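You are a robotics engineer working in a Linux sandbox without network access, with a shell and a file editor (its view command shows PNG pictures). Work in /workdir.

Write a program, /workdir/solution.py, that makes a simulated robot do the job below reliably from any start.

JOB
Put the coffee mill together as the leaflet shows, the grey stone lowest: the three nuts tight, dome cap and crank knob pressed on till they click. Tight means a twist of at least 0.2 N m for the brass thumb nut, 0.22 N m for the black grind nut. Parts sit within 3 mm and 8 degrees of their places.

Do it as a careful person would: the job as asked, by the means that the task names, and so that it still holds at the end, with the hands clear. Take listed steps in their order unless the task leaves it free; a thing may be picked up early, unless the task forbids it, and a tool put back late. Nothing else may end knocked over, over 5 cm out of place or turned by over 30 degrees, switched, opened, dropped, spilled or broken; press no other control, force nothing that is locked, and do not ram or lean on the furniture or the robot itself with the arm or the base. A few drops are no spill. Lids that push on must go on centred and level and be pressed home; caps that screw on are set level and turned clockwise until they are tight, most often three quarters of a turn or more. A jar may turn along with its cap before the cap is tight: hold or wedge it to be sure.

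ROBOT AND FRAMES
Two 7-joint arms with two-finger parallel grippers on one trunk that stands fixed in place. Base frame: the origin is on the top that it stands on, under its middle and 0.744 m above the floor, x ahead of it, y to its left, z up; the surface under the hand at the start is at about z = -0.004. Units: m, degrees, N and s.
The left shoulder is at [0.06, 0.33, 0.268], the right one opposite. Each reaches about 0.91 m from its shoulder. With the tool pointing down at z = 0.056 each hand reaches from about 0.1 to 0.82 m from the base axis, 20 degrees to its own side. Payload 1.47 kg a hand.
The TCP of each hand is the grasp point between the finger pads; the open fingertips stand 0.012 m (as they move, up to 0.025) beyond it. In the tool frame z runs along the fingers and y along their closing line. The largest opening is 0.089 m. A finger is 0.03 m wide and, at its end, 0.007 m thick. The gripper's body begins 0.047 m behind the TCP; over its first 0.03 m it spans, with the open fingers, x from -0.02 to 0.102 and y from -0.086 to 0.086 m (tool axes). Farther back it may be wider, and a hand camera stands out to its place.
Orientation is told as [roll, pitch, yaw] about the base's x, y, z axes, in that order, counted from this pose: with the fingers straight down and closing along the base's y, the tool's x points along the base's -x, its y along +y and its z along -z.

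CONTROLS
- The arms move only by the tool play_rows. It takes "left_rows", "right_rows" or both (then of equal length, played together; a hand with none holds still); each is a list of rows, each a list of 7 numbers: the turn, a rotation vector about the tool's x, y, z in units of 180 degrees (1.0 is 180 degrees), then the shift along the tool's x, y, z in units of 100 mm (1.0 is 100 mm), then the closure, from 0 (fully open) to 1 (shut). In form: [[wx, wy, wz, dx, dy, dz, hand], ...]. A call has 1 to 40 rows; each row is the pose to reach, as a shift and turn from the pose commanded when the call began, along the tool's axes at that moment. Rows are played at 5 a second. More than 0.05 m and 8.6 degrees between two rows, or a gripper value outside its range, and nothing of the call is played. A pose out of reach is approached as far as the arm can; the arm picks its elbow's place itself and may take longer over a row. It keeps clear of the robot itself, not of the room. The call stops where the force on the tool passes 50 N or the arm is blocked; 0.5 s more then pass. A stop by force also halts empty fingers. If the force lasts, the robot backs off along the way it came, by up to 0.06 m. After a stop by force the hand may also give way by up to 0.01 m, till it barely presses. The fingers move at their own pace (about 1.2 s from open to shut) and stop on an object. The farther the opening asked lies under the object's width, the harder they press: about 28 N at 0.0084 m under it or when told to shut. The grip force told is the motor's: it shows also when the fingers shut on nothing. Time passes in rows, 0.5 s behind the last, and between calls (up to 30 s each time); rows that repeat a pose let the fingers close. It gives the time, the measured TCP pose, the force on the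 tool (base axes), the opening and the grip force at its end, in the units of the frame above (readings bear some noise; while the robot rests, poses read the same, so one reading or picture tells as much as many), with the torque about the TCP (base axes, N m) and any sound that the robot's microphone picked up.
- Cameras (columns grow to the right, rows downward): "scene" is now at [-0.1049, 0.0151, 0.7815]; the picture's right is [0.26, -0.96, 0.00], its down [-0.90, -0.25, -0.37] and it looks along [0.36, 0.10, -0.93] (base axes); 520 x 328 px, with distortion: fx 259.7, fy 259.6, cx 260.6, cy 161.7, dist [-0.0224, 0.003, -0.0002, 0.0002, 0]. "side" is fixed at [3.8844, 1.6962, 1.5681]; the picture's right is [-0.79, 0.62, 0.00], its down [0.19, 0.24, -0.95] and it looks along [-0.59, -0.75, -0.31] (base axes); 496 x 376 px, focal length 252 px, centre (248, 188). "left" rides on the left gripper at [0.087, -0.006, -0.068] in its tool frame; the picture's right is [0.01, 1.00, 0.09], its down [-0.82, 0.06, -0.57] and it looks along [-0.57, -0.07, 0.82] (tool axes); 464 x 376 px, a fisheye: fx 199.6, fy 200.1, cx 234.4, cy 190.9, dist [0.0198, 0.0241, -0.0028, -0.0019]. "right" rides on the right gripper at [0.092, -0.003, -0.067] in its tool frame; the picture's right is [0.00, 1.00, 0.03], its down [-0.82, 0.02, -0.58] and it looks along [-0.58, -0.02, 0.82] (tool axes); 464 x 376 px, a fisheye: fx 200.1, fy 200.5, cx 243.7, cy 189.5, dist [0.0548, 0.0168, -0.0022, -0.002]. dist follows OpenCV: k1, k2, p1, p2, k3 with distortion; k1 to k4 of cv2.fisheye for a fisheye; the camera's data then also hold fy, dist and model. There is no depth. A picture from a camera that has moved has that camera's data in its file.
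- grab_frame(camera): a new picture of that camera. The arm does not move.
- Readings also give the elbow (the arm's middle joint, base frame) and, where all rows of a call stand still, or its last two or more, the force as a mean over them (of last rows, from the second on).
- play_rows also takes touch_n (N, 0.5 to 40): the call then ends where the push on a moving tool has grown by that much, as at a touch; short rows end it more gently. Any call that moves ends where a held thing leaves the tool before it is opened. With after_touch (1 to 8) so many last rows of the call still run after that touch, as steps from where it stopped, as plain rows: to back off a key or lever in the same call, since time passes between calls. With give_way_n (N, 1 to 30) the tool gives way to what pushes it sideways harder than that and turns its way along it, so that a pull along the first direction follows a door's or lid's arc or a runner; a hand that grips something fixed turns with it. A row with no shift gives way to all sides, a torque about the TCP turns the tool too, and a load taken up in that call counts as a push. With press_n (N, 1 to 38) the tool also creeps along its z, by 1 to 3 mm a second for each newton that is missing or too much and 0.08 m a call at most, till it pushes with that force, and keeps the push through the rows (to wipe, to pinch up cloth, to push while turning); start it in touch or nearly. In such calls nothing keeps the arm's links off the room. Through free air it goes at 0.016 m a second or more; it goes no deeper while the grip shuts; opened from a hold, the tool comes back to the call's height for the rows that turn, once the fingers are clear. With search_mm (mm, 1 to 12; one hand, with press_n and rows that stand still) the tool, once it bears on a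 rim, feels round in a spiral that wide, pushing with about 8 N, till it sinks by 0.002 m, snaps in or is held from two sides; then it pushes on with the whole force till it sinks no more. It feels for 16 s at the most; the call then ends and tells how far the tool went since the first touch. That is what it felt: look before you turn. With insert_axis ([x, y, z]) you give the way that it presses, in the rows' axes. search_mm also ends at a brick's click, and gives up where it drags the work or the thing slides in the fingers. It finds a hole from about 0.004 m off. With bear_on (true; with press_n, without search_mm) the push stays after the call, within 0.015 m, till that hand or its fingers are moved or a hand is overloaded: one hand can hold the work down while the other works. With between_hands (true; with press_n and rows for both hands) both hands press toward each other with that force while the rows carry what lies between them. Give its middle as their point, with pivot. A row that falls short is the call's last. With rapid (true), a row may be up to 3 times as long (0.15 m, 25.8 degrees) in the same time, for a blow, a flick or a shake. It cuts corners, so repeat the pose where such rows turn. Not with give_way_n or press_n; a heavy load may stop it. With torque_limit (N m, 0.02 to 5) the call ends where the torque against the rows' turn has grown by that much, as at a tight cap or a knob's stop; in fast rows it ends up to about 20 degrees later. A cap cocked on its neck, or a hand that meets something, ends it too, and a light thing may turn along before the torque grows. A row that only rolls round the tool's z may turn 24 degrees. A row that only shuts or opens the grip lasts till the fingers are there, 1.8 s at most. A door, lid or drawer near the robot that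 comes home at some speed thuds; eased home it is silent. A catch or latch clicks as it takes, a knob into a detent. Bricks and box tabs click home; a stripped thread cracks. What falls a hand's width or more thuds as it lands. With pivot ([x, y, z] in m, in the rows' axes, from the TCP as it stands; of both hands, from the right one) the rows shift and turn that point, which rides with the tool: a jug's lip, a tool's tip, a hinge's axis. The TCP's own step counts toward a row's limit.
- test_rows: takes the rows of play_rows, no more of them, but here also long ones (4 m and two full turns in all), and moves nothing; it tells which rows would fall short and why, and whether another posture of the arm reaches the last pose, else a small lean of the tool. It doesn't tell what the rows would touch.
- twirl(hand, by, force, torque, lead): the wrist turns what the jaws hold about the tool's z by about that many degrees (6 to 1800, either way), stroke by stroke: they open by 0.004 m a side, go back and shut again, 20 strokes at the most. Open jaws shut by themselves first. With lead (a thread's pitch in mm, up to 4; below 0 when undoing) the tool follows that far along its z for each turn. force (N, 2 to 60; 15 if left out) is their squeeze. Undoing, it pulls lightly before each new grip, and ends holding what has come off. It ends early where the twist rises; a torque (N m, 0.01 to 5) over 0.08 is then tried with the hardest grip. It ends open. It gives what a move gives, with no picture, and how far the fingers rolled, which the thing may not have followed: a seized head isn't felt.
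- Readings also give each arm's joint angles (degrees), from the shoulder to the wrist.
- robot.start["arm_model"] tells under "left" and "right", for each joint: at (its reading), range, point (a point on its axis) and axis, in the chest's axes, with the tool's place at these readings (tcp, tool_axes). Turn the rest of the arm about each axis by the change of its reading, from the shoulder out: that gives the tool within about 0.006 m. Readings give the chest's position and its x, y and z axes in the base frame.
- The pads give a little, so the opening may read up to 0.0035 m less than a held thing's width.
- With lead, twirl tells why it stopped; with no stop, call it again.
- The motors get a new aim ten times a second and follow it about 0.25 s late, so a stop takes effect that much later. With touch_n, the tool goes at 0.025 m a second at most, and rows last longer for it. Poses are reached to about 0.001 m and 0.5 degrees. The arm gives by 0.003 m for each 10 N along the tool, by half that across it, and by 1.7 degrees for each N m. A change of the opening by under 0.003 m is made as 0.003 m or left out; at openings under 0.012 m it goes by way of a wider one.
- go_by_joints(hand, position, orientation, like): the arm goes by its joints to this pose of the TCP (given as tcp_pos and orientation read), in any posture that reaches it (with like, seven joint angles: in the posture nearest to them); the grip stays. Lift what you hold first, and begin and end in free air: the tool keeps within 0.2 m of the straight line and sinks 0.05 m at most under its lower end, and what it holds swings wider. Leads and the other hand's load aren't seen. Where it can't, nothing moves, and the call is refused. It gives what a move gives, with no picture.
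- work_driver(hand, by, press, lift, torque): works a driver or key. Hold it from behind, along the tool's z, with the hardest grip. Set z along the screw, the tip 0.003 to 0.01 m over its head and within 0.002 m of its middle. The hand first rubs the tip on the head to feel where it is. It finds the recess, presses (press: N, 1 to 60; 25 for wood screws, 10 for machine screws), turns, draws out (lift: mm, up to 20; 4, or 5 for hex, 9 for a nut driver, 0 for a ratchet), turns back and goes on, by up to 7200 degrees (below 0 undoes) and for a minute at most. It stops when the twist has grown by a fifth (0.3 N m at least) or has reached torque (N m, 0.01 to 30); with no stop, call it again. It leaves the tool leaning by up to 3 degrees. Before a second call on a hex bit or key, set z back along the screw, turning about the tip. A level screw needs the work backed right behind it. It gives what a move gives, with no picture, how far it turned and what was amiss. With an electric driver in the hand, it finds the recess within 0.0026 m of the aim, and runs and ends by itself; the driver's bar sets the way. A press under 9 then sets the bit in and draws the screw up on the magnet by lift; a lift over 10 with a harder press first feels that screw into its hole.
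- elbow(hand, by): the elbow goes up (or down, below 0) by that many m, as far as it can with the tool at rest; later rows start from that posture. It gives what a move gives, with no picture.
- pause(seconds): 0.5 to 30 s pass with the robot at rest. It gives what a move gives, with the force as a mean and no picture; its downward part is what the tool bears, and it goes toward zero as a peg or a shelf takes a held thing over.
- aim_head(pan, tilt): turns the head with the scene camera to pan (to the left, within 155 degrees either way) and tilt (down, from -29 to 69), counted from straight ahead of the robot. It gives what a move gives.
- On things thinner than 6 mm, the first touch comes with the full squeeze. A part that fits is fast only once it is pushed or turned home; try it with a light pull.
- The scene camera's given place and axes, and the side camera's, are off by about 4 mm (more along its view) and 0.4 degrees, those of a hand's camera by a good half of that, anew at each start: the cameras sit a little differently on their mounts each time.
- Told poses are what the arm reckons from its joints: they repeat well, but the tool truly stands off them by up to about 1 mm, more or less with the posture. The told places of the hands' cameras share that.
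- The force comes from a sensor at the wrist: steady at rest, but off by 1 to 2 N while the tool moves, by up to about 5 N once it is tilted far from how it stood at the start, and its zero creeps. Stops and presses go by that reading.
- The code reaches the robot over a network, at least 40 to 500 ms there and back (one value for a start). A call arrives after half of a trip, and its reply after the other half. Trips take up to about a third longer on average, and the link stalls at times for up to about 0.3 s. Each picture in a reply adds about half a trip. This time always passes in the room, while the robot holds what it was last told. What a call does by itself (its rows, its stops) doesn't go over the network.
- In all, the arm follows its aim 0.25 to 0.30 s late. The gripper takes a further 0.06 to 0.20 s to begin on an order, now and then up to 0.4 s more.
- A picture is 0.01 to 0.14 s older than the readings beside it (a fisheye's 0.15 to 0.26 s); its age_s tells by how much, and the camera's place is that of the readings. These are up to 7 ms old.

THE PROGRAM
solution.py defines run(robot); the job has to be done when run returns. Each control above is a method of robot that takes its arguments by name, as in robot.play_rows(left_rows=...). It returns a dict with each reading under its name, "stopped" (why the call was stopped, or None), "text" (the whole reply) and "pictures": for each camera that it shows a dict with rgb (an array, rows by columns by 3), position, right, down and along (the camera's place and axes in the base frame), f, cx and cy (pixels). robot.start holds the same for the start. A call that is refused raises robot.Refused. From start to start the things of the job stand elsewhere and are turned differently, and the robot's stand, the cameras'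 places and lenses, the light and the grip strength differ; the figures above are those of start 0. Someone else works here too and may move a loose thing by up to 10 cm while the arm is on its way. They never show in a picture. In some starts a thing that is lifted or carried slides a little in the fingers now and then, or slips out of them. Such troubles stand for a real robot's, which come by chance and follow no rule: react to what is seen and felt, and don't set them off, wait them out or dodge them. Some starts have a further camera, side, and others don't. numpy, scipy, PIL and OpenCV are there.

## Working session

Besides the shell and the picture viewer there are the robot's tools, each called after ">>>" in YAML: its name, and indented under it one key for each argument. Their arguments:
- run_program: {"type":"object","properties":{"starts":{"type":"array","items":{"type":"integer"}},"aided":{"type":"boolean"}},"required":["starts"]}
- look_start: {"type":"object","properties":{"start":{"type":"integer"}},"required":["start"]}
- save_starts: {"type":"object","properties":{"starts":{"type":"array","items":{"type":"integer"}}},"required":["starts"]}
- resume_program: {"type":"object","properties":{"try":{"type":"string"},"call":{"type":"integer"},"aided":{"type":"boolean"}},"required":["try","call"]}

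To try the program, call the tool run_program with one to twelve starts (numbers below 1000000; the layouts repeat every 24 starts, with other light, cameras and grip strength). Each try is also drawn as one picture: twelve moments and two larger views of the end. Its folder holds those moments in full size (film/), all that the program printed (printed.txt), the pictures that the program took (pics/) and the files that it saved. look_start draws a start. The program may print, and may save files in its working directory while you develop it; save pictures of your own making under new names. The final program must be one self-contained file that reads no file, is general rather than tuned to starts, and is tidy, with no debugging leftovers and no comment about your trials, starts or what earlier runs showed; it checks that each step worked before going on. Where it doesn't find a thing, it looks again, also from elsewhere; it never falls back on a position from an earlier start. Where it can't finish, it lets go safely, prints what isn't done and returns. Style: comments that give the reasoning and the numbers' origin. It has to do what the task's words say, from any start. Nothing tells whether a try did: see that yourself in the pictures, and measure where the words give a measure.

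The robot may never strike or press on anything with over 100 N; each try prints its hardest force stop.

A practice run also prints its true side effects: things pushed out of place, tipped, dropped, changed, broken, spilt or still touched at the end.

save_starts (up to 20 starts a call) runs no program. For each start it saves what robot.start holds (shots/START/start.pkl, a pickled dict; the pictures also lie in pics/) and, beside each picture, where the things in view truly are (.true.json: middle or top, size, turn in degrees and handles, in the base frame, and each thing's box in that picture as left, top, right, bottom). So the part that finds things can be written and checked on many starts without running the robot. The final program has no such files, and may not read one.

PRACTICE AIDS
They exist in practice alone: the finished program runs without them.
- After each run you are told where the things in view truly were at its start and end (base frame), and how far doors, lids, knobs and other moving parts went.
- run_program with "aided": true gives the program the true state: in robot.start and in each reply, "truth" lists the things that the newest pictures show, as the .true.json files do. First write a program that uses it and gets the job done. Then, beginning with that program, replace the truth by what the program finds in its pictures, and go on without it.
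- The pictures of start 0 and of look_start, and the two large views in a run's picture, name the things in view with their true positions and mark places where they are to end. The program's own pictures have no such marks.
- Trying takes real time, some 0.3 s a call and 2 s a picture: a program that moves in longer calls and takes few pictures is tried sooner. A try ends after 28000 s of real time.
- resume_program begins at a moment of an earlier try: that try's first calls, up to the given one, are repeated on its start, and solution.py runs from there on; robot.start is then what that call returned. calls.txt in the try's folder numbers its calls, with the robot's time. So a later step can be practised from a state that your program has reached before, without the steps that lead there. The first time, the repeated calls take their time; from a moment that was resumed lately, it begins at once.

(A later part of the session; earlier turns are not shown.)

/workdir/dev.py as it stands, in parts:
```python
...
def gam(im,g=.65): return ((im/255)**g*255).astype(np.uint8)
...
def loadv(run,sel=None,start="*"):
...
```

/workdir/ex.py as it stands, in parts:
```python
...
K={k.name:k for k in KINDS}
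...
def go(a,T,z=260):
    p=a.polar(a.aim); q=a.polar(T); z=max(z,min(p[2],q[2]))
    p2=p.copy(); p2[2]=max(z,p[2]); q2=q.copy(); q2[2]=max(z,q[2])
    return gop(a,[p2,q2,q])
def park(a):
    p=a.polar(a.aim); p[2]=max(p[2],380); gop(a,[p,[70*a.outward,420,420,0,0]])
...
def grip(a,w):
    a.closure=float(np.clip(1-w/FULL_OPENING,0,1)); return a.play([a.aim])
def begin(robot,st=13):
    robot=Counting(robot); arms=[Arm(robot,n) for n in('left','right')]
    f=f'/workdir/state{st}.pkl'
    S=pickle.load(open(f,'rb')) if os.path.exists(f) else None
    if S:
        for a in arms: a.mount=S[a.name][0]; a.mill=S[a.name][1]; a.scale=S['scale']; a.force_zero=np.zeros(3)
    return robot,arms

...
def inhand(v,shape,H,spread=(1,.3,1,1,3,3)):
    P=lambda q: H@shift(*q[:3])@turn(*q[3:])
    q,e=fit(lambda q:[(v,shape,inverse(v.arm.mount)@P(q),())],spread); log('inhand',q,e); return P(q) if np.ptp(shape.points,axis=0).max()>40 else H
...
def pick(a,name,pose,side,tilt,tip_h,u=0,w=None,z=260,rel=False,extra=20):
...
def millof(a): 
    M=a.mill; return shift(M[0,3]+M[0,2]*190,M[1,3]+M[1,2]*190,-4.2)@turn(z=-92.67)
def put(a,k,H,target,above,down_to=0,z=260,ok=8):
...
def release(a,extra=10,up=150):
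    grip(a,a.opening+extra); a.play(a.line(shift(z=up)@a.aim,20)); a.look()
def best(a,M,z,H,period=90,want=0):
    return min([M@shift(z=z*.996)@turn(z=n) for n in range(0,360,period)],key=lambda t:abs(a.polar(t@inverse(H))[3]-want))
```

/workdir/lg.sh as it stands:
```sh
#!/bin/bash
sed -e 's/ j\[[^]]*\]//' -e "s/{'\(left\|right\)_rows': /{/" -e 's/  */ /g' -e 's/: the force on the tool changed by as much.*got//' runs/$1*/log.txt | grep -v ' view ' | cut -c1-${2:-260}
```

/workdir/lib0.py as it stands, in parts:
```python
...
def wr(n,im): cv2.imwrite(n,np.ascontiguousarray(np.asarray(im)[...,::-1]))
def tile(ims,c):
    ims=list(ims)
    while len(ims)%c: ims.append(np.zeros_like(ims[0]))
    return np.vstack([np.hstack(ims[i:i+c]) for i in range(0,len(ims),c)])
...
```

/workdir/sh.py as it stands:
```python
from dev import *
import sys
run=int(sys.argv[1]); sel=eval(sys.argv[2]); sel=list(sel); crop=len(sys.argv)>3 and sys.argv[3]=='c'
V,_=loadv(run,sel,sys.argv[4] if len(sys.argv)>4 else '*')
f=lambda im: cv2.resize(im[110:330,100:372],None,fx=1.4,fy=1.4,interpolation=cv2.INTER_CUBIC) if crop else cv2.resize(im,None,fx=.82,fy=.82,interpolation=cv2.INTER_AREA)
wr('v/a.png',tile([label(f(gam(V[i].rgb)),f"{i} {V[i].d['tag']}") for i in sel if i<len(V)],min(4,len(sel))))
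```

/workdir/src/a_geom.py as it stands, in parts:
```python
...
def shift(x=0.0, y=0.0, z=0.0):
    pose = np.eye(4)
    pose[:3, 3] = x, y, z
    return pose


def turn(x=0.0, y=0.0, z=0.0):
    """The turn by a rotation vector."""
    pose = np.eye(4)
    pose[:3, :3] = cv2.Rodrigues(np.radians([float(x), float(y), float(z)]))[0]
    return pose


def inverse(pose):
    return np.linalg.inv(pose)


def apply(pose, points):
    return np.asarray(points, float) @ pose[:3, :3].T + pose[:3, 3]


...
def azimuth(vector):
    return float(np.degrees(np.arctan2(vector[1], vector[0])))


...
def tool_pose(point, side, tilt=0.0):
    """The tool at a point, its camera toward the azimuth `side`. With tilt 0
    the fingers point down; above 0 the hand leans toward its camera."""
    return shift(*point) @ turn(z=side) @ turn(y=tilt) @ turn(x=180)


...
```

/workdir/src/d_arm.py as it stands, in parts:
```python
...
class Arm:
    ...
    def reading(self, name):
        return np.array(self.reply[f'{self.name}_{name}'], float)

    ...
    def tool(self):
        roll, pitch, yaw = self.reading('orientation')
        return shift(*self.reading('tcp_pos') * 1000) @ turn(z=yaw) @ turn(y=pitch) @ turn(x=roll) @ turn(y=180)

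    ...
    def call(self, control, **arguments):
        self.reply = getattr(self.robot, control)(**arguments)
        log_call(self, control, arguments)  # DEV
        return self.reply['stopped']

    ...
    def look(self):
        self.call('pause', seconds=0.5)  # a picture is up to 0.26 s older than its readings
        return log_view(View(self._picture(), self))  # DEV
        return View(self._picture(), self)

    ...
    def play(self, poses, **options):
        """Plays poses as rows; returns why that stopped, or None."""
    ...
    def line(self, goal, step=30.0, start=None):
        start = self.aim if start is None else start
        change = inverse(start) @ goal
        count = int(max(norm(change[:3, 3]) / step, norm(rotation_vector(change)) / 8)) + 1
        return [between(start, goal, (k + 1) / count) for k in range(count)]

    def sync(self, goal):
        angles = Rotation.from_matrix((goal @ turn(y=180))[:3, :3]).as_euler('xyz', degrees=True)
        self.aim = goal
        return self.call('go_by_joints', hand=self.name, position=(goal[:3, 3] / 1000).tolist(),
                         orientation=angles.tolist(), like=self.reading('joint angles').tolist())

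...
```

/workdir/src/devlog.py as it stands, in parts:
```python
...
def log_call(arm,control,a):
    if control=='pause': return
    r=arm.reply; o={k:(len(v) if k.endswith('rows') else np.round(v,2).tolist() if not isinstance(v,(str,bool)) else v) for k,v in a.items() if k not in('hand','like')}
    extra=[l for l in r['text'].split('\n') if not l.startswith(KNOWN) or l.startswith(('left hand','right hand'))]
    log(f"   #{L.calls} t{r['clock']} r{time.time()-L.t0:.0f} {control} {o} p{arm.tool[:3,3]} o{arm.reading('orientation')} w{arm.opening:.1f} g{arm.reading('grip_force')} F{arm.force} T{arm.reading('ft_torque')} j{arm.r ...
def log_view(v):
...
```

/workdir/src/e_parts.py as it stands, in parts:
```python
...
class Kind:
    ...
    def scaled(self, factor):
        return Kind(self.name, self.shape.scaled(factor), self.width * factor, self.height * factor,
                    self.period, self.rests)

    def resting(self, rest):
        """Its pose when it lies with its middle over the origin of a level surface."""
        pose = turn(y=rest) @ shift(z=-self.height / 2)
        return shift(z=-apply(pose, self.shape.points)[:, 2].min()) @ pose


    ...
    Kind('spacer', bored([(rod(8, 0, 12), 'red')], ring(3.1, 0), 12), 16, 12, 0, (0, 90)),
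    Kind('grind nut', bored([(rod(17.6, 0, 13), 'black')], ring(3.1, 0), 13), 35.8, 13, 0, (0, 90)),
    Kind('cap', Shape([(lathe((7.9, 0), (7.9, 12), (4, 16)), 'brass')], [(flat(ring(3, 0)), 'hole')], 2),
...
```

```bash
cd /workdir && ./lg.sh 020 400 | grep -e PUT -e reach -e twirl -e press_n -e torque_l -e SEARCH -e MOVED -e TRUTH -e sound | sed "s/play_rows {[0-9]*, 'torque_limit': 0.3}/S/"; tail -1 runs/020_start13/calls.txt; grep -c view runs/020*/log.txt
```

```text
PUT grey stone [-0.18 -0.4 0.1 ] [-0.23 0.05 0.02]
PUT sleeve [-0.31 0.46 27.78] [-0.09 -0.06 0.01]
 #59 t109.8 r100 play_rows {3, 'press_n': 6, 'search_mm': 3, 'insert_axis': [0.02, 0.01, 1.0]} p[348.2 85.2 153.2] o[ -0.5 -0.5 -89.8] w12.0 g28.0 F[-0.1 -0.6 0.6] T[-0.01 0.03 0. ] the right tool went since the first touch: [-0.0002, -0.0004, -0.0002] | stopped in row 3 (right hand): it sank and bears again, or is held from two sides; the commanded pose is now the measured one
SEARCH [ 0.12 0.66 -0.32]
PUT sleeve [-0.07 0.45 -0.32]
PUT white stone [-0.06 -0.07 0.26] [-0.06 0.03 -0.18]
PUT casing [-0.58 -0.25 16.01] [-0. 0.19 -0.22]
 #117 t207.9 r224 play_rows {3, 'press_n': 6, 'search_mm': 3, 'insert_axis': [0.56, -0.0, 0.83]} p[357.7 85.3 93. ] o[ -0.3 -34. 179.6] w55.6 g28.1 F[-1.3 -0.3 6.4] T[-0.11 0.19 -0.05] the left tool went since the first touch: [-0.0013, 0.0, -0.0007]
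SEARCH [-0.73 0.13 -0.59]
PUT casing [-0.62 0.24 -0.59]
PUT hopper [-0.03 -0.41 0.96] [ 0.21 0.04 -0.03]
PUT thumb nut [-0.29 0.26 5.29] [-0.13 -0.06 -0.02]
 #175 t289.1 r308 S p[344.4 17.4 128.9] o[ 0.1 0. -153.4] w23.2 g28.0 F[-1. -3.2 2.6] T[0.01 0.05 0.03] 
TRUTH [([0.345, 0.017, 0.106], -176.0)]
 #181 t296.7 r314 S p[345.1 17.4 127.3] o[ 0.1 0.1 -154. ] w24.8 g28.4 F[ 2.4 0.2 -0.5] T[-0.04 -0.01 0.02] 
 #185 t302.9 r319 S p[344.9 17.3 127.5] o[ 0.2 0.1 -153.8] w24.4 g27.9 F[-0.1 -0.2 -0.3] T[-0.03 0.01 -0.01] 
 #189 t309.0 r324 S p[345.3 17.7 127. ] o[ 0.2 0.2 -153.9] w22.8 g27.9 F[ 2.5 0.3 -0.2] T[-0.06 -0.01 0.02] 
TRUTH [([0.345, 0.017, 0.105], -176.0)]
 #195 t316.8 r330 S p[345.2 17.5 126.7] o[ 0.1 -0.1 -153.8] w24.8 g28.0 F[ 0.2 -0.3 -0.7] T[-0.03 0.01 -0.02] 
 #199 t322.9 r335 S p[345. 17.4 126.1] o[ 0.1 -0.1 -153.5] w24.8 g27.8 F[ 0.1 -0.5 -0.4] T[0.02 0.01 0.03] 
 #203 t329.1 r341 S p[344.9 17.3 126.2] o[ 0.1 -0.1 -153.7] w22.8 g27.8 F[-0.1 -0.3 -0.5] T[0. 0.02 0.02] 
TRUTH [([0.345, 0.017, 0.104], -176.0)]
 #209 t336.5 r347 S p[345. 17.4 126.1] o[ 0.1 -0.1 -153.7] w24.8 g27.9 F[-0.2 -0.2 -0.7] T[-0.03 0. 0.03] 
 #213 t342.9 r352 S p[344.9 17.4 125.9] o[ 0.1 0. -153.8] w24.8 g27.7 F[-0.1 -0.4 -0.5] T[-0.03 -0.01 -0.01] 
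 #217 t349.3 r359 S p[345.1 17.4 125.3] o[ 0.2 -0.1 -153.7] w23.2 g27.6 F[ 0.1 -0.3 -0.3] T[-0.05 -0.01 -0.01] 
TRUTH [([0.345, 0.017, 0.103], -177.0)]
 #223 t356.7 r365 S p[344.8 17.2 124.9] o[ 0.1 -0.1 -153.7] w24.4 g27.8 F[-0.4 -0.2 -0.6] T[ 0. -0.01 -0.02] 
 #227 t363.2 r371 S p[344.7 17.4 124.3] o[ 0. 0.1 -153.8] w24.8 g28.0 F[-0.4 -0.1 -0.2] T[-0.03 0.05 0. ] 
 #231 t369.4 r377 S p[345.1 17.6 125. ] o[ 0.1 0. -153.7] w23.2 g28.6 F[0.1 0.2 0. ] T[-0.01 -0.01 0.02] 
TRUTH [([0.345, 0.017, 0.102], -177.0)]
 #237 t376.8 r384 S p[344.8 17.3 124.1] o[ 0.1 0.1 -153.9] w24.4 g27.8 F[-0.4 -0.3 -0.6] T[-0.01 -0.04 0.01] 
 #241 t383.1 r390 S p[344.7 17.6 123.6] o[ 0.1 0.1 -153.7] w23.2 g27.8 F[-0.4 -0.5 -0.8] T[ 0.03 -0.05 0.02] 
 #245 t390.1 r397 S p[344.6 18.2 124.1] o[ -0.1 0.1 -87.5] w23.2 g27.5 F[-0.7 0.1 -0.5] T[ 0.03 -0.01 -0.22] stopped in row 4 (right hand): the torque grew by the amount asked; the commanded pose is now the measured one
press_n after [0.09 0.04 0.19] [ 0. 0.1 -90.5]
press_n after [-0.02 -0.01 0.35] [ 0.1 0. -94.2]
press_n after [-0.04 -0.04 0.35] [ 0. 0.2 -98.4]
press_n after [-0.09 -0.03 0.32] [ 0. 0.2 -102.5]
PUT thumb nut [-0.18 0.36 5.59] [-0.28 0.1 -0.02]
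 #280 t433.4 r440 S p[350.8 152.5 129. ] o[ 0.1 -0.2 -152.5] w24.8 g28.4 F[-1. -0.6 2. ] T[ 0.02 -0.07 0.02] 
TRUTH [([0.345, 0.017, 0.102], -69.0), ([0.351, 0.153, 0.106], 110.0)]
 #286 t441.1 r446 S p[351.1 152.8 127.7] o[ 0. -0.2 -152.5] w24.8 g27.6 F[-0.8 -1.3 -0.7] T[ 0.06 -0.01 0.02] 
 #290 t447.2 r451 S p[351.2 152.9 127.8] o[ 0.1 -0.1 -152.4] w22.8 g27.9 F[-0.2 -0.1 -0.7] T[0.05 0.1 0. ] 
 #294 t453.6 r457 S p[351.2 152.8 127.1] o[ -0.1 -0.2 -152.4] w24.4 g28.2 F[-0.9 -1.1 0.1] T[ 0.06 -0.03 0.02] 
TRUTH [([0.345, 0.017, 0.102], -69.0), ([0.351, 0.153, 0.105], 110.0)]
 #300 t461.4 r463 S p[351. 152.8 127. ] o[ 0.1 -0.2 -152.2] w24.8 g28.0 F[-0.6 -0.4 -0.6] T[-0.03 -0.06 0.01] 
 #304 t469.0 r470 S p[351. 152.7 126.4] o[ 0.1 -0.3 -152.3] w22.8 g28.3 F[-1.3 -3.7 0.5] T[ 0.05 -0.06 0.01] 
 #308 t475.3 r475 S p[351.4 152.7 126.1] o[ -0.1 -0.2 -152.6] w24.4 g27.7 F[-0.5 -0.4 -0.6] T[-0.01 -0.04 0.04] 
TRUTH [([0.345, 0.017, 0.102], -69.0), ([0.351, 0.153, 0.104], 110.0)]
 #314 t482.9 r481 S p[351.3 152.8 125.5] o[ 0. -0.1 -152.5] w24.4 g27.7 F[-0.6 0. -0.4] T[ 0.01 -0.04 0.01] 
 #318 t489.1 r487 S p[351.1 152.9 125.4] o[ 0.1 -0.4 -152.5] w22.8 g27.9 F[-0.8 -2.7 0.4] T[0.15 0.02 0.01] 
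 #322 t495.1 r492 S p[351.3 152.6 125.1] o[ 0. -0.2 -152.4] w24.8 g28.3 F[-0.6 -0.8 -0.6] T[ 0.03 0.01 -0.01] 
TRUTH [([0.345, 0.017, 0.102], -69.0), ([0.351, 0.153, 0.103], 110.0)]
 #328 t503.1 r500 S p[351.5 152.9 124.9] o[ 0.1 -0.1 -152.5] w24.8 g27.9 F[-1.2 -0.3 -0.5] T[-0.02 -0.09 -0.02] 
 #332 t509.4 r506 S p[351.2 152.7 124.6] o[ 0. -0.2 -152.2] w22.8 g27.6 F[ 0.2 -0.4 -0.7] T[0. 0.03 0.03] 
 #336 t515.4 r511 S p[351.3 152.8 124.1] o[ 0. -0.2 -152.2] w24.8 g27.7 F[-0.8 -1.3 -0.3] T[ 0.08 -0.09 0.03] 
TRUTH [([0.345, 0.017, 0.102], -69.0), ([0.351, 0.153, 0.102], 110.0)]
 #342 t523.0 r517 S p[351.3 152.8 124. ] o[ 0.2 -0.2 -152.3] w24.4 g27.3 F[-0.6 -0.3 -0.4] T[-0.03 -0.05 -0.01] 
 #346 t529.4 r524 S p[351.5 153. 123.7] o[ -0.1 -0.2 -151.3] w23.2 g28.2 F[-0.5 -0.5 -0.5] T[ 0.01 -0.09 -0.04] stopped in row 6 (right hand): the torque grew by the amount asked; the commanded pose is now the measured one
press_n after [-0.14 -0.04 0.35] [ 0. -0.2 -154.1]
press_n after [ 0.03 -0.04 0.38] [ 0. -0.1 -158.4]
press_n after [-0.01 -0.03 0.3 ] [ 0. -0.1 -162.4]
press_n after [ 0.01 -0.06 0.31] [ 0. -0.1 -166.5]
TRUTH [('white runner stone', [0.347, 0.085, 0.079], -89.0, 0), ('square drive sleeve', [0.348, 0.085, 0.11], -179.0, 0), ('stone casing', [0.347, 0.086, 0.073], -101.0, 0), ('copper hopper', [0.348, 0.086, 0.109], -92.0, 0), ('brass thumb nut', [0.345, 0.017, 0.102], -69.0, 0), ('brass thumb nut', [0.351, 0.153, 0.102], -133.0, 0)]
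PUT worm [-0.27 -0.35 -0.07] [ 0.01 -0.23 0.2 ]
PUT crank [-0.03 0.09 -0.41] [-0.12 0.14 0.16]
TRUTH [('white runner stone', [0.348, 0.085, 0.079], -89.0, 0), ('square drive sleeve', [0.348, 0.085, 0.11], -179.0, 0), ('stone casing', [0.347, 0.086, 0.073], -101.0, 0), ('copper hopper', [0.348, 0.086, 0.109], -92.0, 0), ('feed worm', [0.348, 0.084, 0.111], 92.0, 0), ('mill crank', [0.349, 0.061, 0.146], -88.0, 0), ('brass thumb nut', [0.345, 0.017, 0.102], -69.0, 0), ('brass thumb nut', [0.3
PUT washer [0.4 0.33 0.22] [0.11 0.09 0.18]
 #440 t657.6 r652 play_rows {19} p[219.3 160.5 258.4] o[ 0.1 -0.1 -30. ] w36.4 g0.0 F[ 0. -0.2 -0.6] T[0.02 0.01 0.01] right hand out of reach, approached as far as the arm can: row 15 (row 15: the arm would meet the other arm; short by 0.035 m and 0.0 degrees)
444 659.7 s grab_frame
85
```

```bash
cd /workdir && cp solution.py ex_full13.py
cat > solution.py <<'EOF'
import sys; sys.path.insert(0,'/workdir')
from ex import *
def run(robot):
    robot,arms=begin(robot); a,b=arms; M=millof(a); N=millof(b)
    def show():
        T=robot.grab_frame(camera='scene')['truth']
        log('TRUTH',[(t['name'].split()[-1],[round(c*1000) for c in t['centre']],t['yaw'],t['tilt']) for t in T if t['centre'][2]>.1 and t['name'] not in('leaflet','coffee pot','pestle')]); return {t['name']:t for t in T}
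    b.sync(b.aim)
    H,k=pick(b,'spacer',shift(219,160,-4.2),30,0,2); 
    H=put(b,k,H,best(b,N,157,H,5),41,-1); release(b,up=60)
    H,k=pick(b,'grind nut',shift(398,-304,-4.2),0,0,2); show()
    H=put(b,k,H,best(b,N,169,H,5,want=140),29,-1,ok=22)
    T=shift(z=-1)@b.aim; b.play([T]); stroke=280
    for i in range(12):
        if b.play([T@turn(z=20*(n+1))@shift(z=20*(n+1)/360) for n in range(stroke//20)],torque_limit=.2): break
        T=T@shift(z=stroke/360)
        grip(b,b.opening+10); b.play([T@turn(z=stroke-20*(n+1)) for n in range(stroke//20)]); grip(b,0)
    for i in range(5):
        b.play([b.aim@turn(z=1*(n+1)) for n in range(2)]); log('press_n after',b.reading('ft_torque'),b.reading('orientation'))
        if abs(b.reading('ft_torque')[2])>.4: break
    release(b,10,80); b.sync(b.aim)
    H,k=pick(b,'cap',shift(609,-180,-4.2),-90,0,3); show()
    H=put(b,k,H,best(b,N,182,H,5),16,-1,ok=9.3)
    for f in (8,14,20,30):
        b.play(b.line(shift(z=-12)@b.aim,1),touch_n=f); log('press_n cap',f,(inverse(N)@b.tool@H)[:3,3])
    release(b,up=80); b.sync(b.aim)
    k=K['knob'].scaled(.996); C=shift(460,-83,-4.2)@turn(z=53); L.tag='knob'
    G=lambda P: tool_pose(apply(P,[0,0,28.5]),azimuth(P[:3,2])+180,-45)@shift(4,0,-18)
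    b.closure=.45; go(b,shift(z=55)@G(C@k.resting(78))); v=b.look()
    PP=lambda q: C@shift(*q[:2])@turn(z=q[2])@k.resting(78)
    q,e=fit(lambda q:[(v,k.shape,inverse(v.camera)@PP(q),())],(5,5,8),(6,4,3,2,1.5)); P=PP(q); log('press_n knob',q,e)
    b.play([shift(z=40)@G(P)]); b.play(b.line(G(P),5),touch_n=5); grip(b,0); H=inverse(b.tool)@P; b.look()
    U=shift(430,-230,-4.2); t=best(b,U,0,H,5); go(b,shift(z=15)@t@inverse(H),120); inhand(b.look(),k.shape,H)
    b.play(b.line(shift(z=-2)@t@inverse(H),3),touch_n=3); log('PUT',(inverse(t)@b.tool@H)[:3,3]); release(b,16,60); T=show()
    H,k=pick(b,'knob',U,0,0,20,z=120)
    S=N@turn(z=T['mill crank']['yaw']+92.7)@shift(76*.996)
    H=put(b,k,H,best(b,S,146.5,H,5,want=-50),22,-1,z=290,ok=13.5)
    for f in (8,14,20,30):
        b.play(b.line(shift(z=-18)@b.aim,1),touch_n=f); log('press_n knob',f,(inverse(S)@b.tool@H)[:3,3]); b.look()
    release(b,up=90); park(b); show()
EOF
```

```text
(no output)
```

>>> resume_program:
  try: "020_start13"
  call: 440
  aided: true

```text
start 13: the program ran to its end; ended at 933 s after 183 calls; force stops 0; side effects: none; picture: runs/021_start13/film.png
truly, at the start (base frame, m): grounds drawer middle [0.449, 0.181, 0.012], turned 174.0 degrees; grey bed stone middle [0.362, 0.251, 0.004], turned 77.0 degrees; white runner stone middle [0.251, 0.25, 0.004], turned -66.0 degrees; square drive sleeve middle [0.242, -0.075, 0.042], turned 142.0 degrees; stone casing middle [0.406, 0.327, 0.014], turned -112.0 degrees; copper hopper middle [0.548, 0.433, 0.014], turned -83.0 degrees; feed worm middle [0.379, 0.443, 0.02], turned 173.0 degrees; mill crank middle [0.291, 0.379, 0.006], turned -77.0 degrees; thrust washer middle [0.224, -0.138, 0.013], turned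 -83.0 degrees; red spacer middle [0.219, 0.16, 0.002], turned -18.0 degrees; brass thumb nut middle [0.38, -0.213, 0.003], turned 147.0 degrees; brass thumb nut middle [0.448, -0.195, 0.003], turned 64.0 degrees; black grind nut middle [0.398, -0.304, 0.002], turned -38.0 degrees; dome cap middle [0.609, -0.18, 0.004], turned -12.0 degrees; crank knob middle [0.46, -0.083, 0.009], turned -127.0 degrees; leaflet middle [0.685, 0.098, 0.123], turned -81.0 degrees
truly, at the end (base frame, m): grounds drawer middle [0.449, 0.181, 0.012], turned 174.0 degrees; stone casing middle [0.347, 0.086, 0.073], turned -101.0 degrees; copper hopper middle [0.348, 0.086, 0.109], turned -92.0 degrees; feed worm middle [0.348, 0.085, 0.111], turned 91.0 degrees; mill crank middle [0.349, 0.061, 0.145], turned -89.0 degrees; brass thumb nut middle [0.345, 0.017, 0.102], turned -69.0 degrees; brass thumb nut middle [0.351, 0.153, 0.102], turned -133.0 degrees; black grind nut middle [0.348, 0.085, 0.17], turned 117.0 degrees; dome cap middle [0.348, 0.085, 0.188], turned 123.0 degrees; crank knob middle [0.35, 0.01, 0.159], turned 11.0 degrees
```

```bash
cd /workdir && ./lg.sh 021 500 | grep -e PUT -e reach -e twirl -e press_n -e torque_l -e SEARCH -e MOVED -e TRUTH -e sound -e click -e heard | sed "s/play_rows {[0-9]*, 'torque_limit': 0.2}/S/"; tail -1 runs/021_start13/calls.txt; grep -c view runs/021*/log.txt
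```

```text
PUT spacer [ 0.54 0.09 34.03] [ 0.09 0.05 -0.1 ]
 #27 t685.2 r32 play_rows {3, 'press_n': 6, 'search_mm': 3, 'insert_axis': [-0.0, -0.0, 1.0]} p[347.7 85.2 178.8] o[ 0. 0.5 -125.9] w14.9 g27.7 F[-0.4 -0.1 0. ] T[ 0.01 -0.06 0.01] the right tool went since the first touch: [-0.0009, -0.001, -0.0346] | stopped in row 3 (right hand): it sank and bears again, or is held from two sides; the commanded pose is now the measured one
SEARCH [-0.36 0.04 -0.47]
PUT spacer [-0.33 0.13 -0.47]
TRUTH [('hopper', [348, 86, 109], -92.0, 0), ('worm', [348, 84, 111], 91.0, 0), ('crank', [349, 61, 146], -89.0, 0), ('spacer', [348, 85, 158], -11.0, 0), ('nut', [345, 17, 102], -69.0, 0), ('nut', [351, 153, 102], -133.0, 0)]
PUT grind nut [-0.74 0.1 4.48] [ 0. -0. -0.11]
 #58 t726.0 r81 S p[348. 85.9 194.5] o[ 0.2 0. 94.8] w35.5 g27.7 F[-2.6 -2.1 2.6] T[ 0.04 -0.01 0.03] 
 #62 t736.7 r91 S p[348.1 86. 192.7] o[ 0.2 0.2 94.9] w35.5 g28.0 F[-0.1 -1.5 2.1] T[ 0.06 -0.06 0.04] 
 #66 t746.0 r101 S p[348. 84.8 191. ] o[ 0.3 0.2 94.9] w34.8 g27.7 F[-1.5 -3.2 0.2] T[ 0.04 -0.07 0.05] 
 #70 t755.3 r112 S p[347.9 85.6 190.6] o[ 0.1 0.1 94.9] w33.1 g28.2 F[-0.2 -1.7 -0.6] T[ 0.23 -0.08 0. ] 
 #74 t765.3 r123 S p[348.1 84.9 189.4] o[ 0.2 0.3 94.8] w34.8 g28.3 F[-0.5 -3.5 -0.1] T[ 0.02 -0.09 0.03] 
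 #78 t775.0 r135 S p[347.9 85.4 188.4] o[ 0.2 0.2 94.9] w35.5 g27.7 F[ 0.3 -1.1 -0.6] T[0.11 0.04 0.09] 
 #82 t784.6 r154 S p[347.4 85. 188.4] o[ -0.1 -0.3 -137.3] w35.5 g28.1 F[ 0.2 -1.4 -0.5] T[ 0.04 -0.05 -0.15] stopped in row 9 (right hand): the torque grew by the amount asked; the commanded pose is now the measured one
press_n after [ 0. -0.03 0.18] [ -0.1 -0.3 -138.8]
press_n after [ 0.03 -0.02 0.21] [ -0.1 -0.3 -140.9]
press_n after [ 0.07 -0.02 0.23] [ -0.1 -0.3 -142.5]
press_n after [ 0.02 -0.03 0.2 ] [ -0.1 -0.3 -144.6]
press_n after [ 0.05 -0.07 0.25] [ -0.1 -0.3 -146.7]
TRUTH [('hopper', [348, 86, 109], -92.0, 0), ('worm', [348, 84, 111], 90.0, 0), ('crank', [348, 61, 145], -90.0, 0), ('washer', [348, 85, 150], -105.0, 0), ('spacer', [348, 86, 158], -14.0, 0), ('nut', [345, 17, 102], -69.0, 0), ('nut', [351, 153, 102], -133.0, 0), ('nut', [348, 85, 170], 117.0, 0)]
PUT cap [ 0.13 -0.59 9.63] [-0. -0.2 -0.18]
 #115 t828.9 r212 play_rows {3, 'press_n': 6, 'search_mm': 3, 'insert_axis': [0.0, -0.0, 1.0]} p[347.9 83.6 207.4] o[ -0.3 0.7 -123.8] w15.6 g27.9 F[-1.1 -0.3 0.9] T[ 0.02 -0.03 0.02] the right tool went since the first touch: [-0.0005, -0.0022, -0.0073] | stopped in row 3 (right hand): it sank and bears again, or is held from two sides; the commanded pose is now the measured one
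SEARCH [-0.66 0.91 2.33]
PUT cap [-0.63 0.69 2.33]
press_n cap 8 [ 0.72 0.1 183.6 ]
press_n cap 14 [ 0.23 0.35 180.91]
press_n cap 20 [ -0.88 0.93 178.91]
press_n cap 30 [ -1.1 1.17 177.71]
press_n knob [-0.14 0.59 0.19] [0.07 0.09 0.41]
PUT [ 0.01 -0.15 0.5 ]
TRUTH [('hopper', [348, 86, 109], -92.0, 0), ('worm', [348, 84, 111], 90.0, 0), ('crank', [348, 61, 145], -90.0, 0), ('nut', [345, 17, 102], -69.0, 0), ('nut', [351, 153, 102], -133.0, 0), ('nut', [348, 85, 170], 117.0, 0), ('cap', [348, 85, 188], 123.0, 0)]
PUT knob [ 0.24 0.48 12.69] [ 0.2 -0. -0.13]
press_n knob 8 [ -0.28 0.42 145.4 ]
press_n knob 14 [ -0.38 0.87 145.2 ]
 #172 t915.2 r322 play_rows {18, 'touch_n': 20} p[349.5 9.5 175.9] o[ -0.1 0.3 179.1] w27.1 g28.2 F[-0.6 -6.3 14.9] T[-0.04 -0.03 0.03] heard: snap
press_n knob 20 [ -0.05 2.35 135.3 ]
press_n knob 30 [ -0.92 3.26 123.21]
TRUTH [('hopper', [348, 86, 109], -92.0, 0), ('worm', [348, 85, 111], 91.0, 0), ('crank', [349, 61, 145], -89.0, 0), ('washer', [348, 85, 150], -105.0, 0), ('nut', [345, 17, 102], -69.0, 0), ('nut', [351, 153, 102], -133.0, 0), ('nut', [348, 85, 170], 117.0, 0), ('cap', [348, 85, 188], 123.0, 0), ('knob', [350, 10, 159], 11.0, 0)]
623 933.4 s grab_frame
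38
```

```bash
cd /workdir && ./lg.sh 021 200 | grep -e '#11[0-9]' -e '#12[0-1]' -e '#16[3-9]' -e '#17[0-9]' ; grep view runs/021*/log.txt | awk '{printf "%s:%s ",$3,$1}'; python sh.py 21 '[4,11,12,13,18,19,20,21,23,25,29,31]' c
```

```text
 #111 t820.9 r202 play_rows {2} p[347.9 85.4 221.4] o[ -0.2 0. -123.9] w15.6 g27.6 F[-0.5 -0.3 -0.9] T[ 0.02 -0.07 0.01] 
 #112 t822.2 r204 play_rows {4, 'touch_n': 4} p[348.2 85.6 214.7] o[ -0.2 0. -123.9] w15.6 g28.3 F[-0.5 -0.4 -1.1] T[ 0.01 -0.05 0.01] stopped in row 4 (right hand)
 #115 t828.9 r212 play_rows {3, 'press_n': 6, 'search_mm': 3, 'insert_axis': [0.0, -0.0, 1.0]} p[347.9 83.6 207.4] o[ -0.3 0.7 -123.8] w15.6 g27.9 F[-1.1 -0.3 0.9] T[ 0.02 -0.03 0.02] the right tool w
 #116 t830.0 r214 play_rows {1, 'touch_n': 5} p[348. 83.8 207.4] o[ -0.3 0.7 -123.8] w15.6 g27.9 F[-1. -0.7 0.2] T[ 0.03 -0.01 0. ] stopped in row 1 (right hand)
 #119 t833.4 r218 play_rows {13, 'touch_n': 8} p[347.9 84. 207.4] o[ -0.3 0.7 -123.8] w15.6 g27.7 F[-0.9 -1.2 0.5] T[ 0.05 -0.01 0.01] stopped in row 7 (right hand)
 #120 t836.8 r222 play_rows {13, 'touch_n': 14} p[348. 84.3 204.7] o[ -0.2 1.2 -123.8] w15.6 g28.1 F[-0.2 -0.1 -0.1] T[0.05 0.02 0.01] stopped in row 13 (right hand)
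 #121 t840.0 r226 play_rows {13, 'touch_n': 20} p[348.7 85.4 202.7] o[ -0.3 1.1 -123.8] w15.6 g28.0 F[-3.3 -2.5 15. ] T[0.01 0.04 0.01] 
 #163 t900.1 r290 play_rows {5, 'touch_n': 4} p[347.7 10. 199.2] o[ 0. -0.1 179.3] w27.1 g28.0 F[-0.2 -0.4 -0.8] T[ 0.05 -0.03 0.02] stopped in row 4 (right hand)
 #166 t905.9 r299 play_rows {18, 'touch_n': 8} p[347.8 9.8 186. ] o[ 0. 0. 179.3] w27.1 g28.2 F[-0.7 -0.9 0.3] T[ 0.07 -0.07 0.01] stopped in row 18 (right hand)
 #169 t909.7 r309 play_rows {18, 'touch_n': 14} p[348.1 9.9 185.8] o[ 0. 0.2 179.3] w27.1 g28.1 F[-0.8 -1. 0.9] T[ 0.06 -0.06 0.02] stopped in row 10 (right hand)
 #172 t915.2 r322 play_rows {18, 'touch_n': 20} p[349.5 9.5 175.9] o[ -0.1 0.3 179.1] w27.1 g28.2 F[-0.6 -6.3 14.9] T[-0.04 -0.03 0.03] heard: snap
 #175 t921.0 r338 play_rows {19, 'touch_n': 30} p[350.4 9.9 163.8] o[ -0.7 0.3 179.3] w26.8 g27.9 F[ -5. -11.7 28.4] T[0.16 0.12 0.11] 
 #178 t924.1 r349 play_rows {1} p[350.3 9.7 163.8] o[ -0.7 0.1 179.3] w36.4 g0.1 F[-0.4 -0.6 -1.1] T[ 0.06 -0.06 0.01] 
 #179 t925.7 r350 play_rows {5} p[348.2 10.5 239.2] o[ 0.1 -0.3 179.2] w36.4 g0.0 F[-0.4 -0.2 -1.2] T[ 0. -0.04 0.01] 
0:#9 1:#13 2:#16 3:#19 4:#22 5:#26 6:#30 7:#34 8:#38 9:#42 10:#45 11:#48 12:#52 13:#56 14:#91 15:#96 16:#100 17:#103 18:#106 19:#110 20:#114 21:#118 22:#126 23:#130 24:#135 25:#138 26:#143 27:#148 28:#152 29:#155 30:#158 31:#161 32:#165 33:#168 34:#171 35:#174 36:#177 37:#181 
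```

View /workdir/v/a.png

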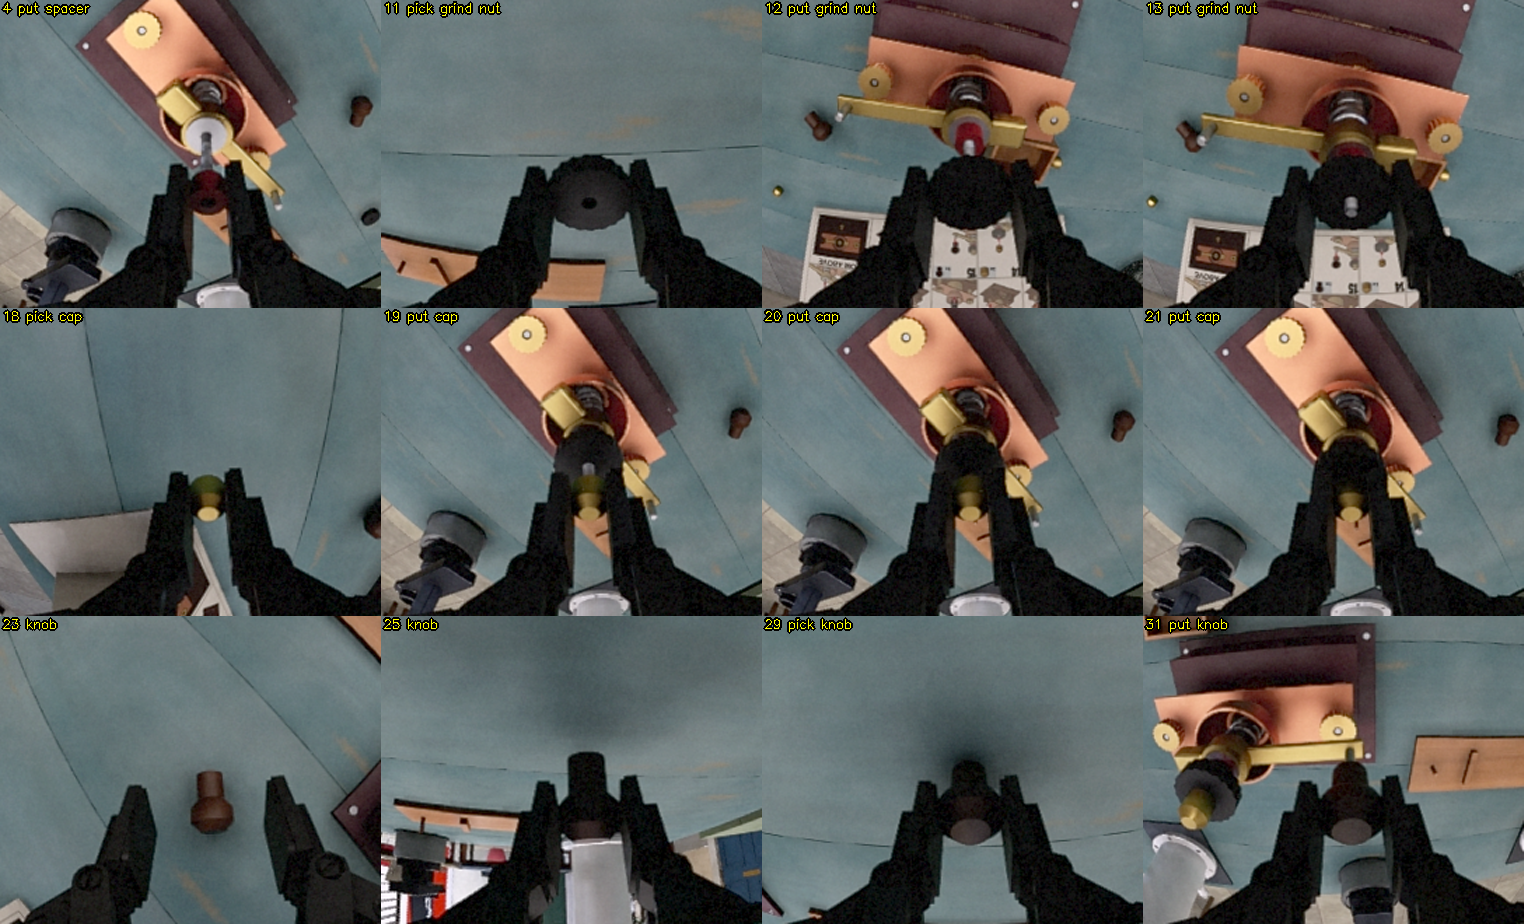

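```bash
cd /workdir && python - <<'EOF'
s=open('solution.py').read()
a=s.index("    for i in range(5):"); b=s.index("    release(b,10,80)")
s=s[:a]+'''    def creep(n,step):
        R=[]
        for i in range(n):
            b.play([b.aim@turn(z=step)]); R.append(b.reading('ft_torque')[2])
            if R[-1]>.5: break
        log('press_n after',np.array(R),b.opening,b.reading('orientation')); b.look(); log('TRUTH',[(t['name'][-5:],t['centre'][2],t['yaw']) for t in L.truth if t['centre'][2]>.14])
    creep(3,2); creep(12,3); creep(6,8)
    grip(b,46); b.play(b.line(b.aim@turn(z=-100))); log(b.call('twirl',hand='right',by=90,force=60,torque=.45,lead=1)); b.aim=b.tool; grip(b,0); creep(6,3)
'''+s[b:]
a=s.index("    for f in (8,14,20,30):")
s=s[:a]+'''    release(b,up=30); grip(b,0)
    b.play(b.line(shift(z=-30)@b.aim,3),touch_n=4); log('press_n top',b.tool[2,3])
    for f in (12,18,24,30,38):
        b.play(b.line(shift(z=-22)@b.aim,1.5),touch_n=f); log('press_n cap',f,b.tool[2,3],{k:v for k,v in b.reply.items() if not k.startswith(('left','right','te','tr','ch','st'))})
    b.play(b.line(shift(z=60)@b.aim)); park(b); show()
'''
open('solution.py','w').write(s)
EOF
```

```text
(no output)
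```

>>> resume_program:
  try: "020_start13"
  call: 440
  aided: true

```text
start 13: the program ran to its end; ended at 895 s after 158 calls; force stops 0; side effects: none; picture: runs/022_start13/film.png
truly, at the start (base frame, m): grounds drawer middle [0.449, 0.181, 0.012], turned 174.0 degrees; grey bed stone middle [0.362, 0.251, 0.004], turned 77.0 degrees; white runner stone middle [0.251, 0.25, 0.004], turned -66.0 degrees; square drive sleeve middle [0.242, -0.075, 0.042], turned 142.0 degrees; stone casing middle [0.406, 0.327, 0.014], turned -112.0 degrees; copper hopper middle [0.548, 0.433, 0.014], turned -83.0 degrees; feed worm middle [0.379, 0.443, 0.02], turned 173.0 degrees; mill crank middle [0.291, 0.379, 0.006], turned -77.0 degrees; thrust washer middle [0.224, -0.138, 0.013], turned -83.0 degrees; red spacer middle [0.219, 0.16, 0.002], turned -18.0 degrees; brass thumb nut middle [0.38, -0.213, 0.003], turned 147.0 degrees; brass thumb nut middle [0.448, -0.195, 0.003], turned 64.0 degrees; black grind nut middle [0.398, -0.304, 0.002], turned -38.0 degrees; dome cap middle [0.609, -0.18, 0.004], turned -12.0 degrees; crank knob middle [0.46, -0.083, 0.009], turned -127.0 degrees; leaflet middle [0.685, 0.098, 0.123], turned -81.0 degrees
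truly, at the end (base frame, m): grounds drawer middle [0.449, 0.181, 0.012], turned 174.0 degrees; stone casing middle [0.347, 0.086, 0.073], turned -101.0 degrees; copper hopper middle [0.348, 0.086, 0.109], turned -92.0 degrees; feed worm middle [0.348, 0.084, 0.111], turned 90.0 degrees; mill crank middle [0.348, 0.061, 0.145], turned -90.0 degrees; brass thumb nut middle [0.345, 0.017, 0.102], turned -69.0 degrees; brass thumb nut middle [0.351, 0.153, 0.102], turned -133.0 degrees; black grind nut middle [0.348, 0.085, 0.17], turned 78.0 degrees; dome cap middle [0.348, 0.085, 0.186], turned 132.0 degrees; crank knob middle [0.46, -0.083, 0.009], turned -127.0 degrees
```

```bash
cd /workdir && ./lg.sh 022 500 | grep -e PUT -e reach -e twirl -e ^press_n -e SEARCH -e MOVED -e TRUTH -e sound -e click -e heard
```

```text
PUT spacer [ 0.45 0.01 33.83] [ 0.12 0.19 -0.2 ]
SEARCH [-0.35 0.03 -0.17]
PUT spacer [-0.12 0.05 -0.17]
TRUTH [('hopper', [348, 86, 109], -92.0, 0), ('worm', [348, 84, 111], 92.0, 0), ('crank', [349, 61, 146], -89.0, 0), ('spacer', [348, 85, 158], 4.0, 0), ('nut', [345, 17, 102], -69.0, 0), ('nut', [351, 153, 102], -133.0, 0)]
PUT grind nut [-0.64 0.16 4.48] [ 0.19 -0.11 -0.28]
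press_n after [0.31 0.33 0.29] 34.8 [ 0.1 0.1 -150.9]
TRUTH [('crank', 0.145, -90.0), ('asher', 0.15, -104.0), ('pacer', 0.157, 1.0), ('d nut', 0.17, 104.0)]
press_n after [0.22 0.39 0.42 0.47 0.43 0.48 0.5 0.49 0.41 0.38 0.23 0.39] 35.5 [ 0.1 0.2 173.4]
TRUTH [('crank', 0.145, -90.0), ('asher', 0.15, -105.0), ('pacer', 0.157, 1.0), ('d nut', 0.17, 84.0)]
press_n after [0.19 0.05 0.54] 33.099999999999994 [ 0.1 0. 149.7]
TRUTH [('crank', 0.145, -90.0), ('asher', 0.15, -105.0), ('pacer', 0.157, 1.0), ('d nut', 0.17, 82.0)]
 #109 t821.8 r202 twirl {'by': 90, 'force': 60, 'torque': 0.45, 'lead': 1} p[347.4 84.1 187.6] o[ 0. -0.2 -122.7] w51.2 g0.0 F[-0.4 -0.4 -0.5] T[ 0.05 -0.05 0.01] fingers rolled: 10.0 | strokes: 2 | stopped: the twist at the wrist rose to the torque asked for
press_n after [0.55] 33.099999999999994 [ 0.1 -0.1 -124.6]
TRUTH [('crank', 0.145, -90.0), ('asher', 0.15, -105.0), ('pacer', 0.157, 1.0), ('d nut', 0.17, 78.0)]
TRUTH [('hopper', [348, 86, 109], -92.0, 0), ('worm', [348, 84, 111], 90.0, 0), ('crank', [348, 61, 145], -90.0, 0), ('washer', [348, 85, 150], -105.0, 0), ('nut', [345, 17, 102], -69.0, 0), ('nut', [351, 153, 102], -133.0, 0), ('nut', [348, 85, 170], 78.0, 0)]
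PUT cap [ 0.19 -0.9 9.83] [-0.1 0. -0.18]
SEARCH [-0.27 0.74 2.73]
PUT cap [-0.22 0.66 2.73]
press_n top 219.79999999999998
press_n cap 12 219.79999999999998 {'clock': 874.8, 'head pan, tilt': [3.8, 58.3], 'pictures': {}}
 #152 t877.4 r260 play_rows {15, 'touch_n': 18} p[348.7 85.7 218.4] o[ 0. 0.3 -123. ] w0.0 g22.0 F[ 0.1 -1.1 -0.3] T[ 0.02 -0.01 0.02] heard: snap | stopped in row 10 (right hand)
press_n cap 18 218.4 {'clock': 877.4, 'head pan, tilt': [3.8, 58.3], 'heard': 'snap', 'pictures': {}}
press_n cap 24 218.5 {'clock': 880.2, 'head pan, tilt': [3.8, 58.3], 'pictures': {}}
press_n cap 30 218.4 {'clock': 883.4, 'head pan, tilt': [3.8, 58.3], 'pictures': {}}
press_n cap 38 218.4 {'clock': 887.0, 'head pan, tilt': [3.8, 58.3], 'pictures': {}}
TRUTH [('hopper', [348, 86, 109], -92.0, 0), ('worm', [348, 84, 111], 90.0, 0), ('crank', [348, 61, 145], -90.0, 0), ('washer', [348, 85, 150], -105.0, 0), ('nut', [345, 17, 102], -69.0, 0), ('nut', [351, 153, 102], -133.0, 0), ('nut', [348, 85, 170], 78.0, 0), ('cap', [348, 85, 186], 132.0, 0)]
```

```bash
cd /workdir && cp solution.py ex_top13.py
cat > t10.py <<'EOF'
from dev import *
from f_scene import *
V,arms=loadv(8,start=4)
W,arms=loadv(8,start=0)
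S=[V[0],V[1],V[8],V[9],W[0],W[7]]
wr('v/a.png',tile([im for v in S for im in (gam(v.rgb)[:,44:420],np.dstack([(v.table*255).astype(np.uint8)]*3)[:,44:420])],4))
EOF
python t10.py
```

```text
(no output)
```

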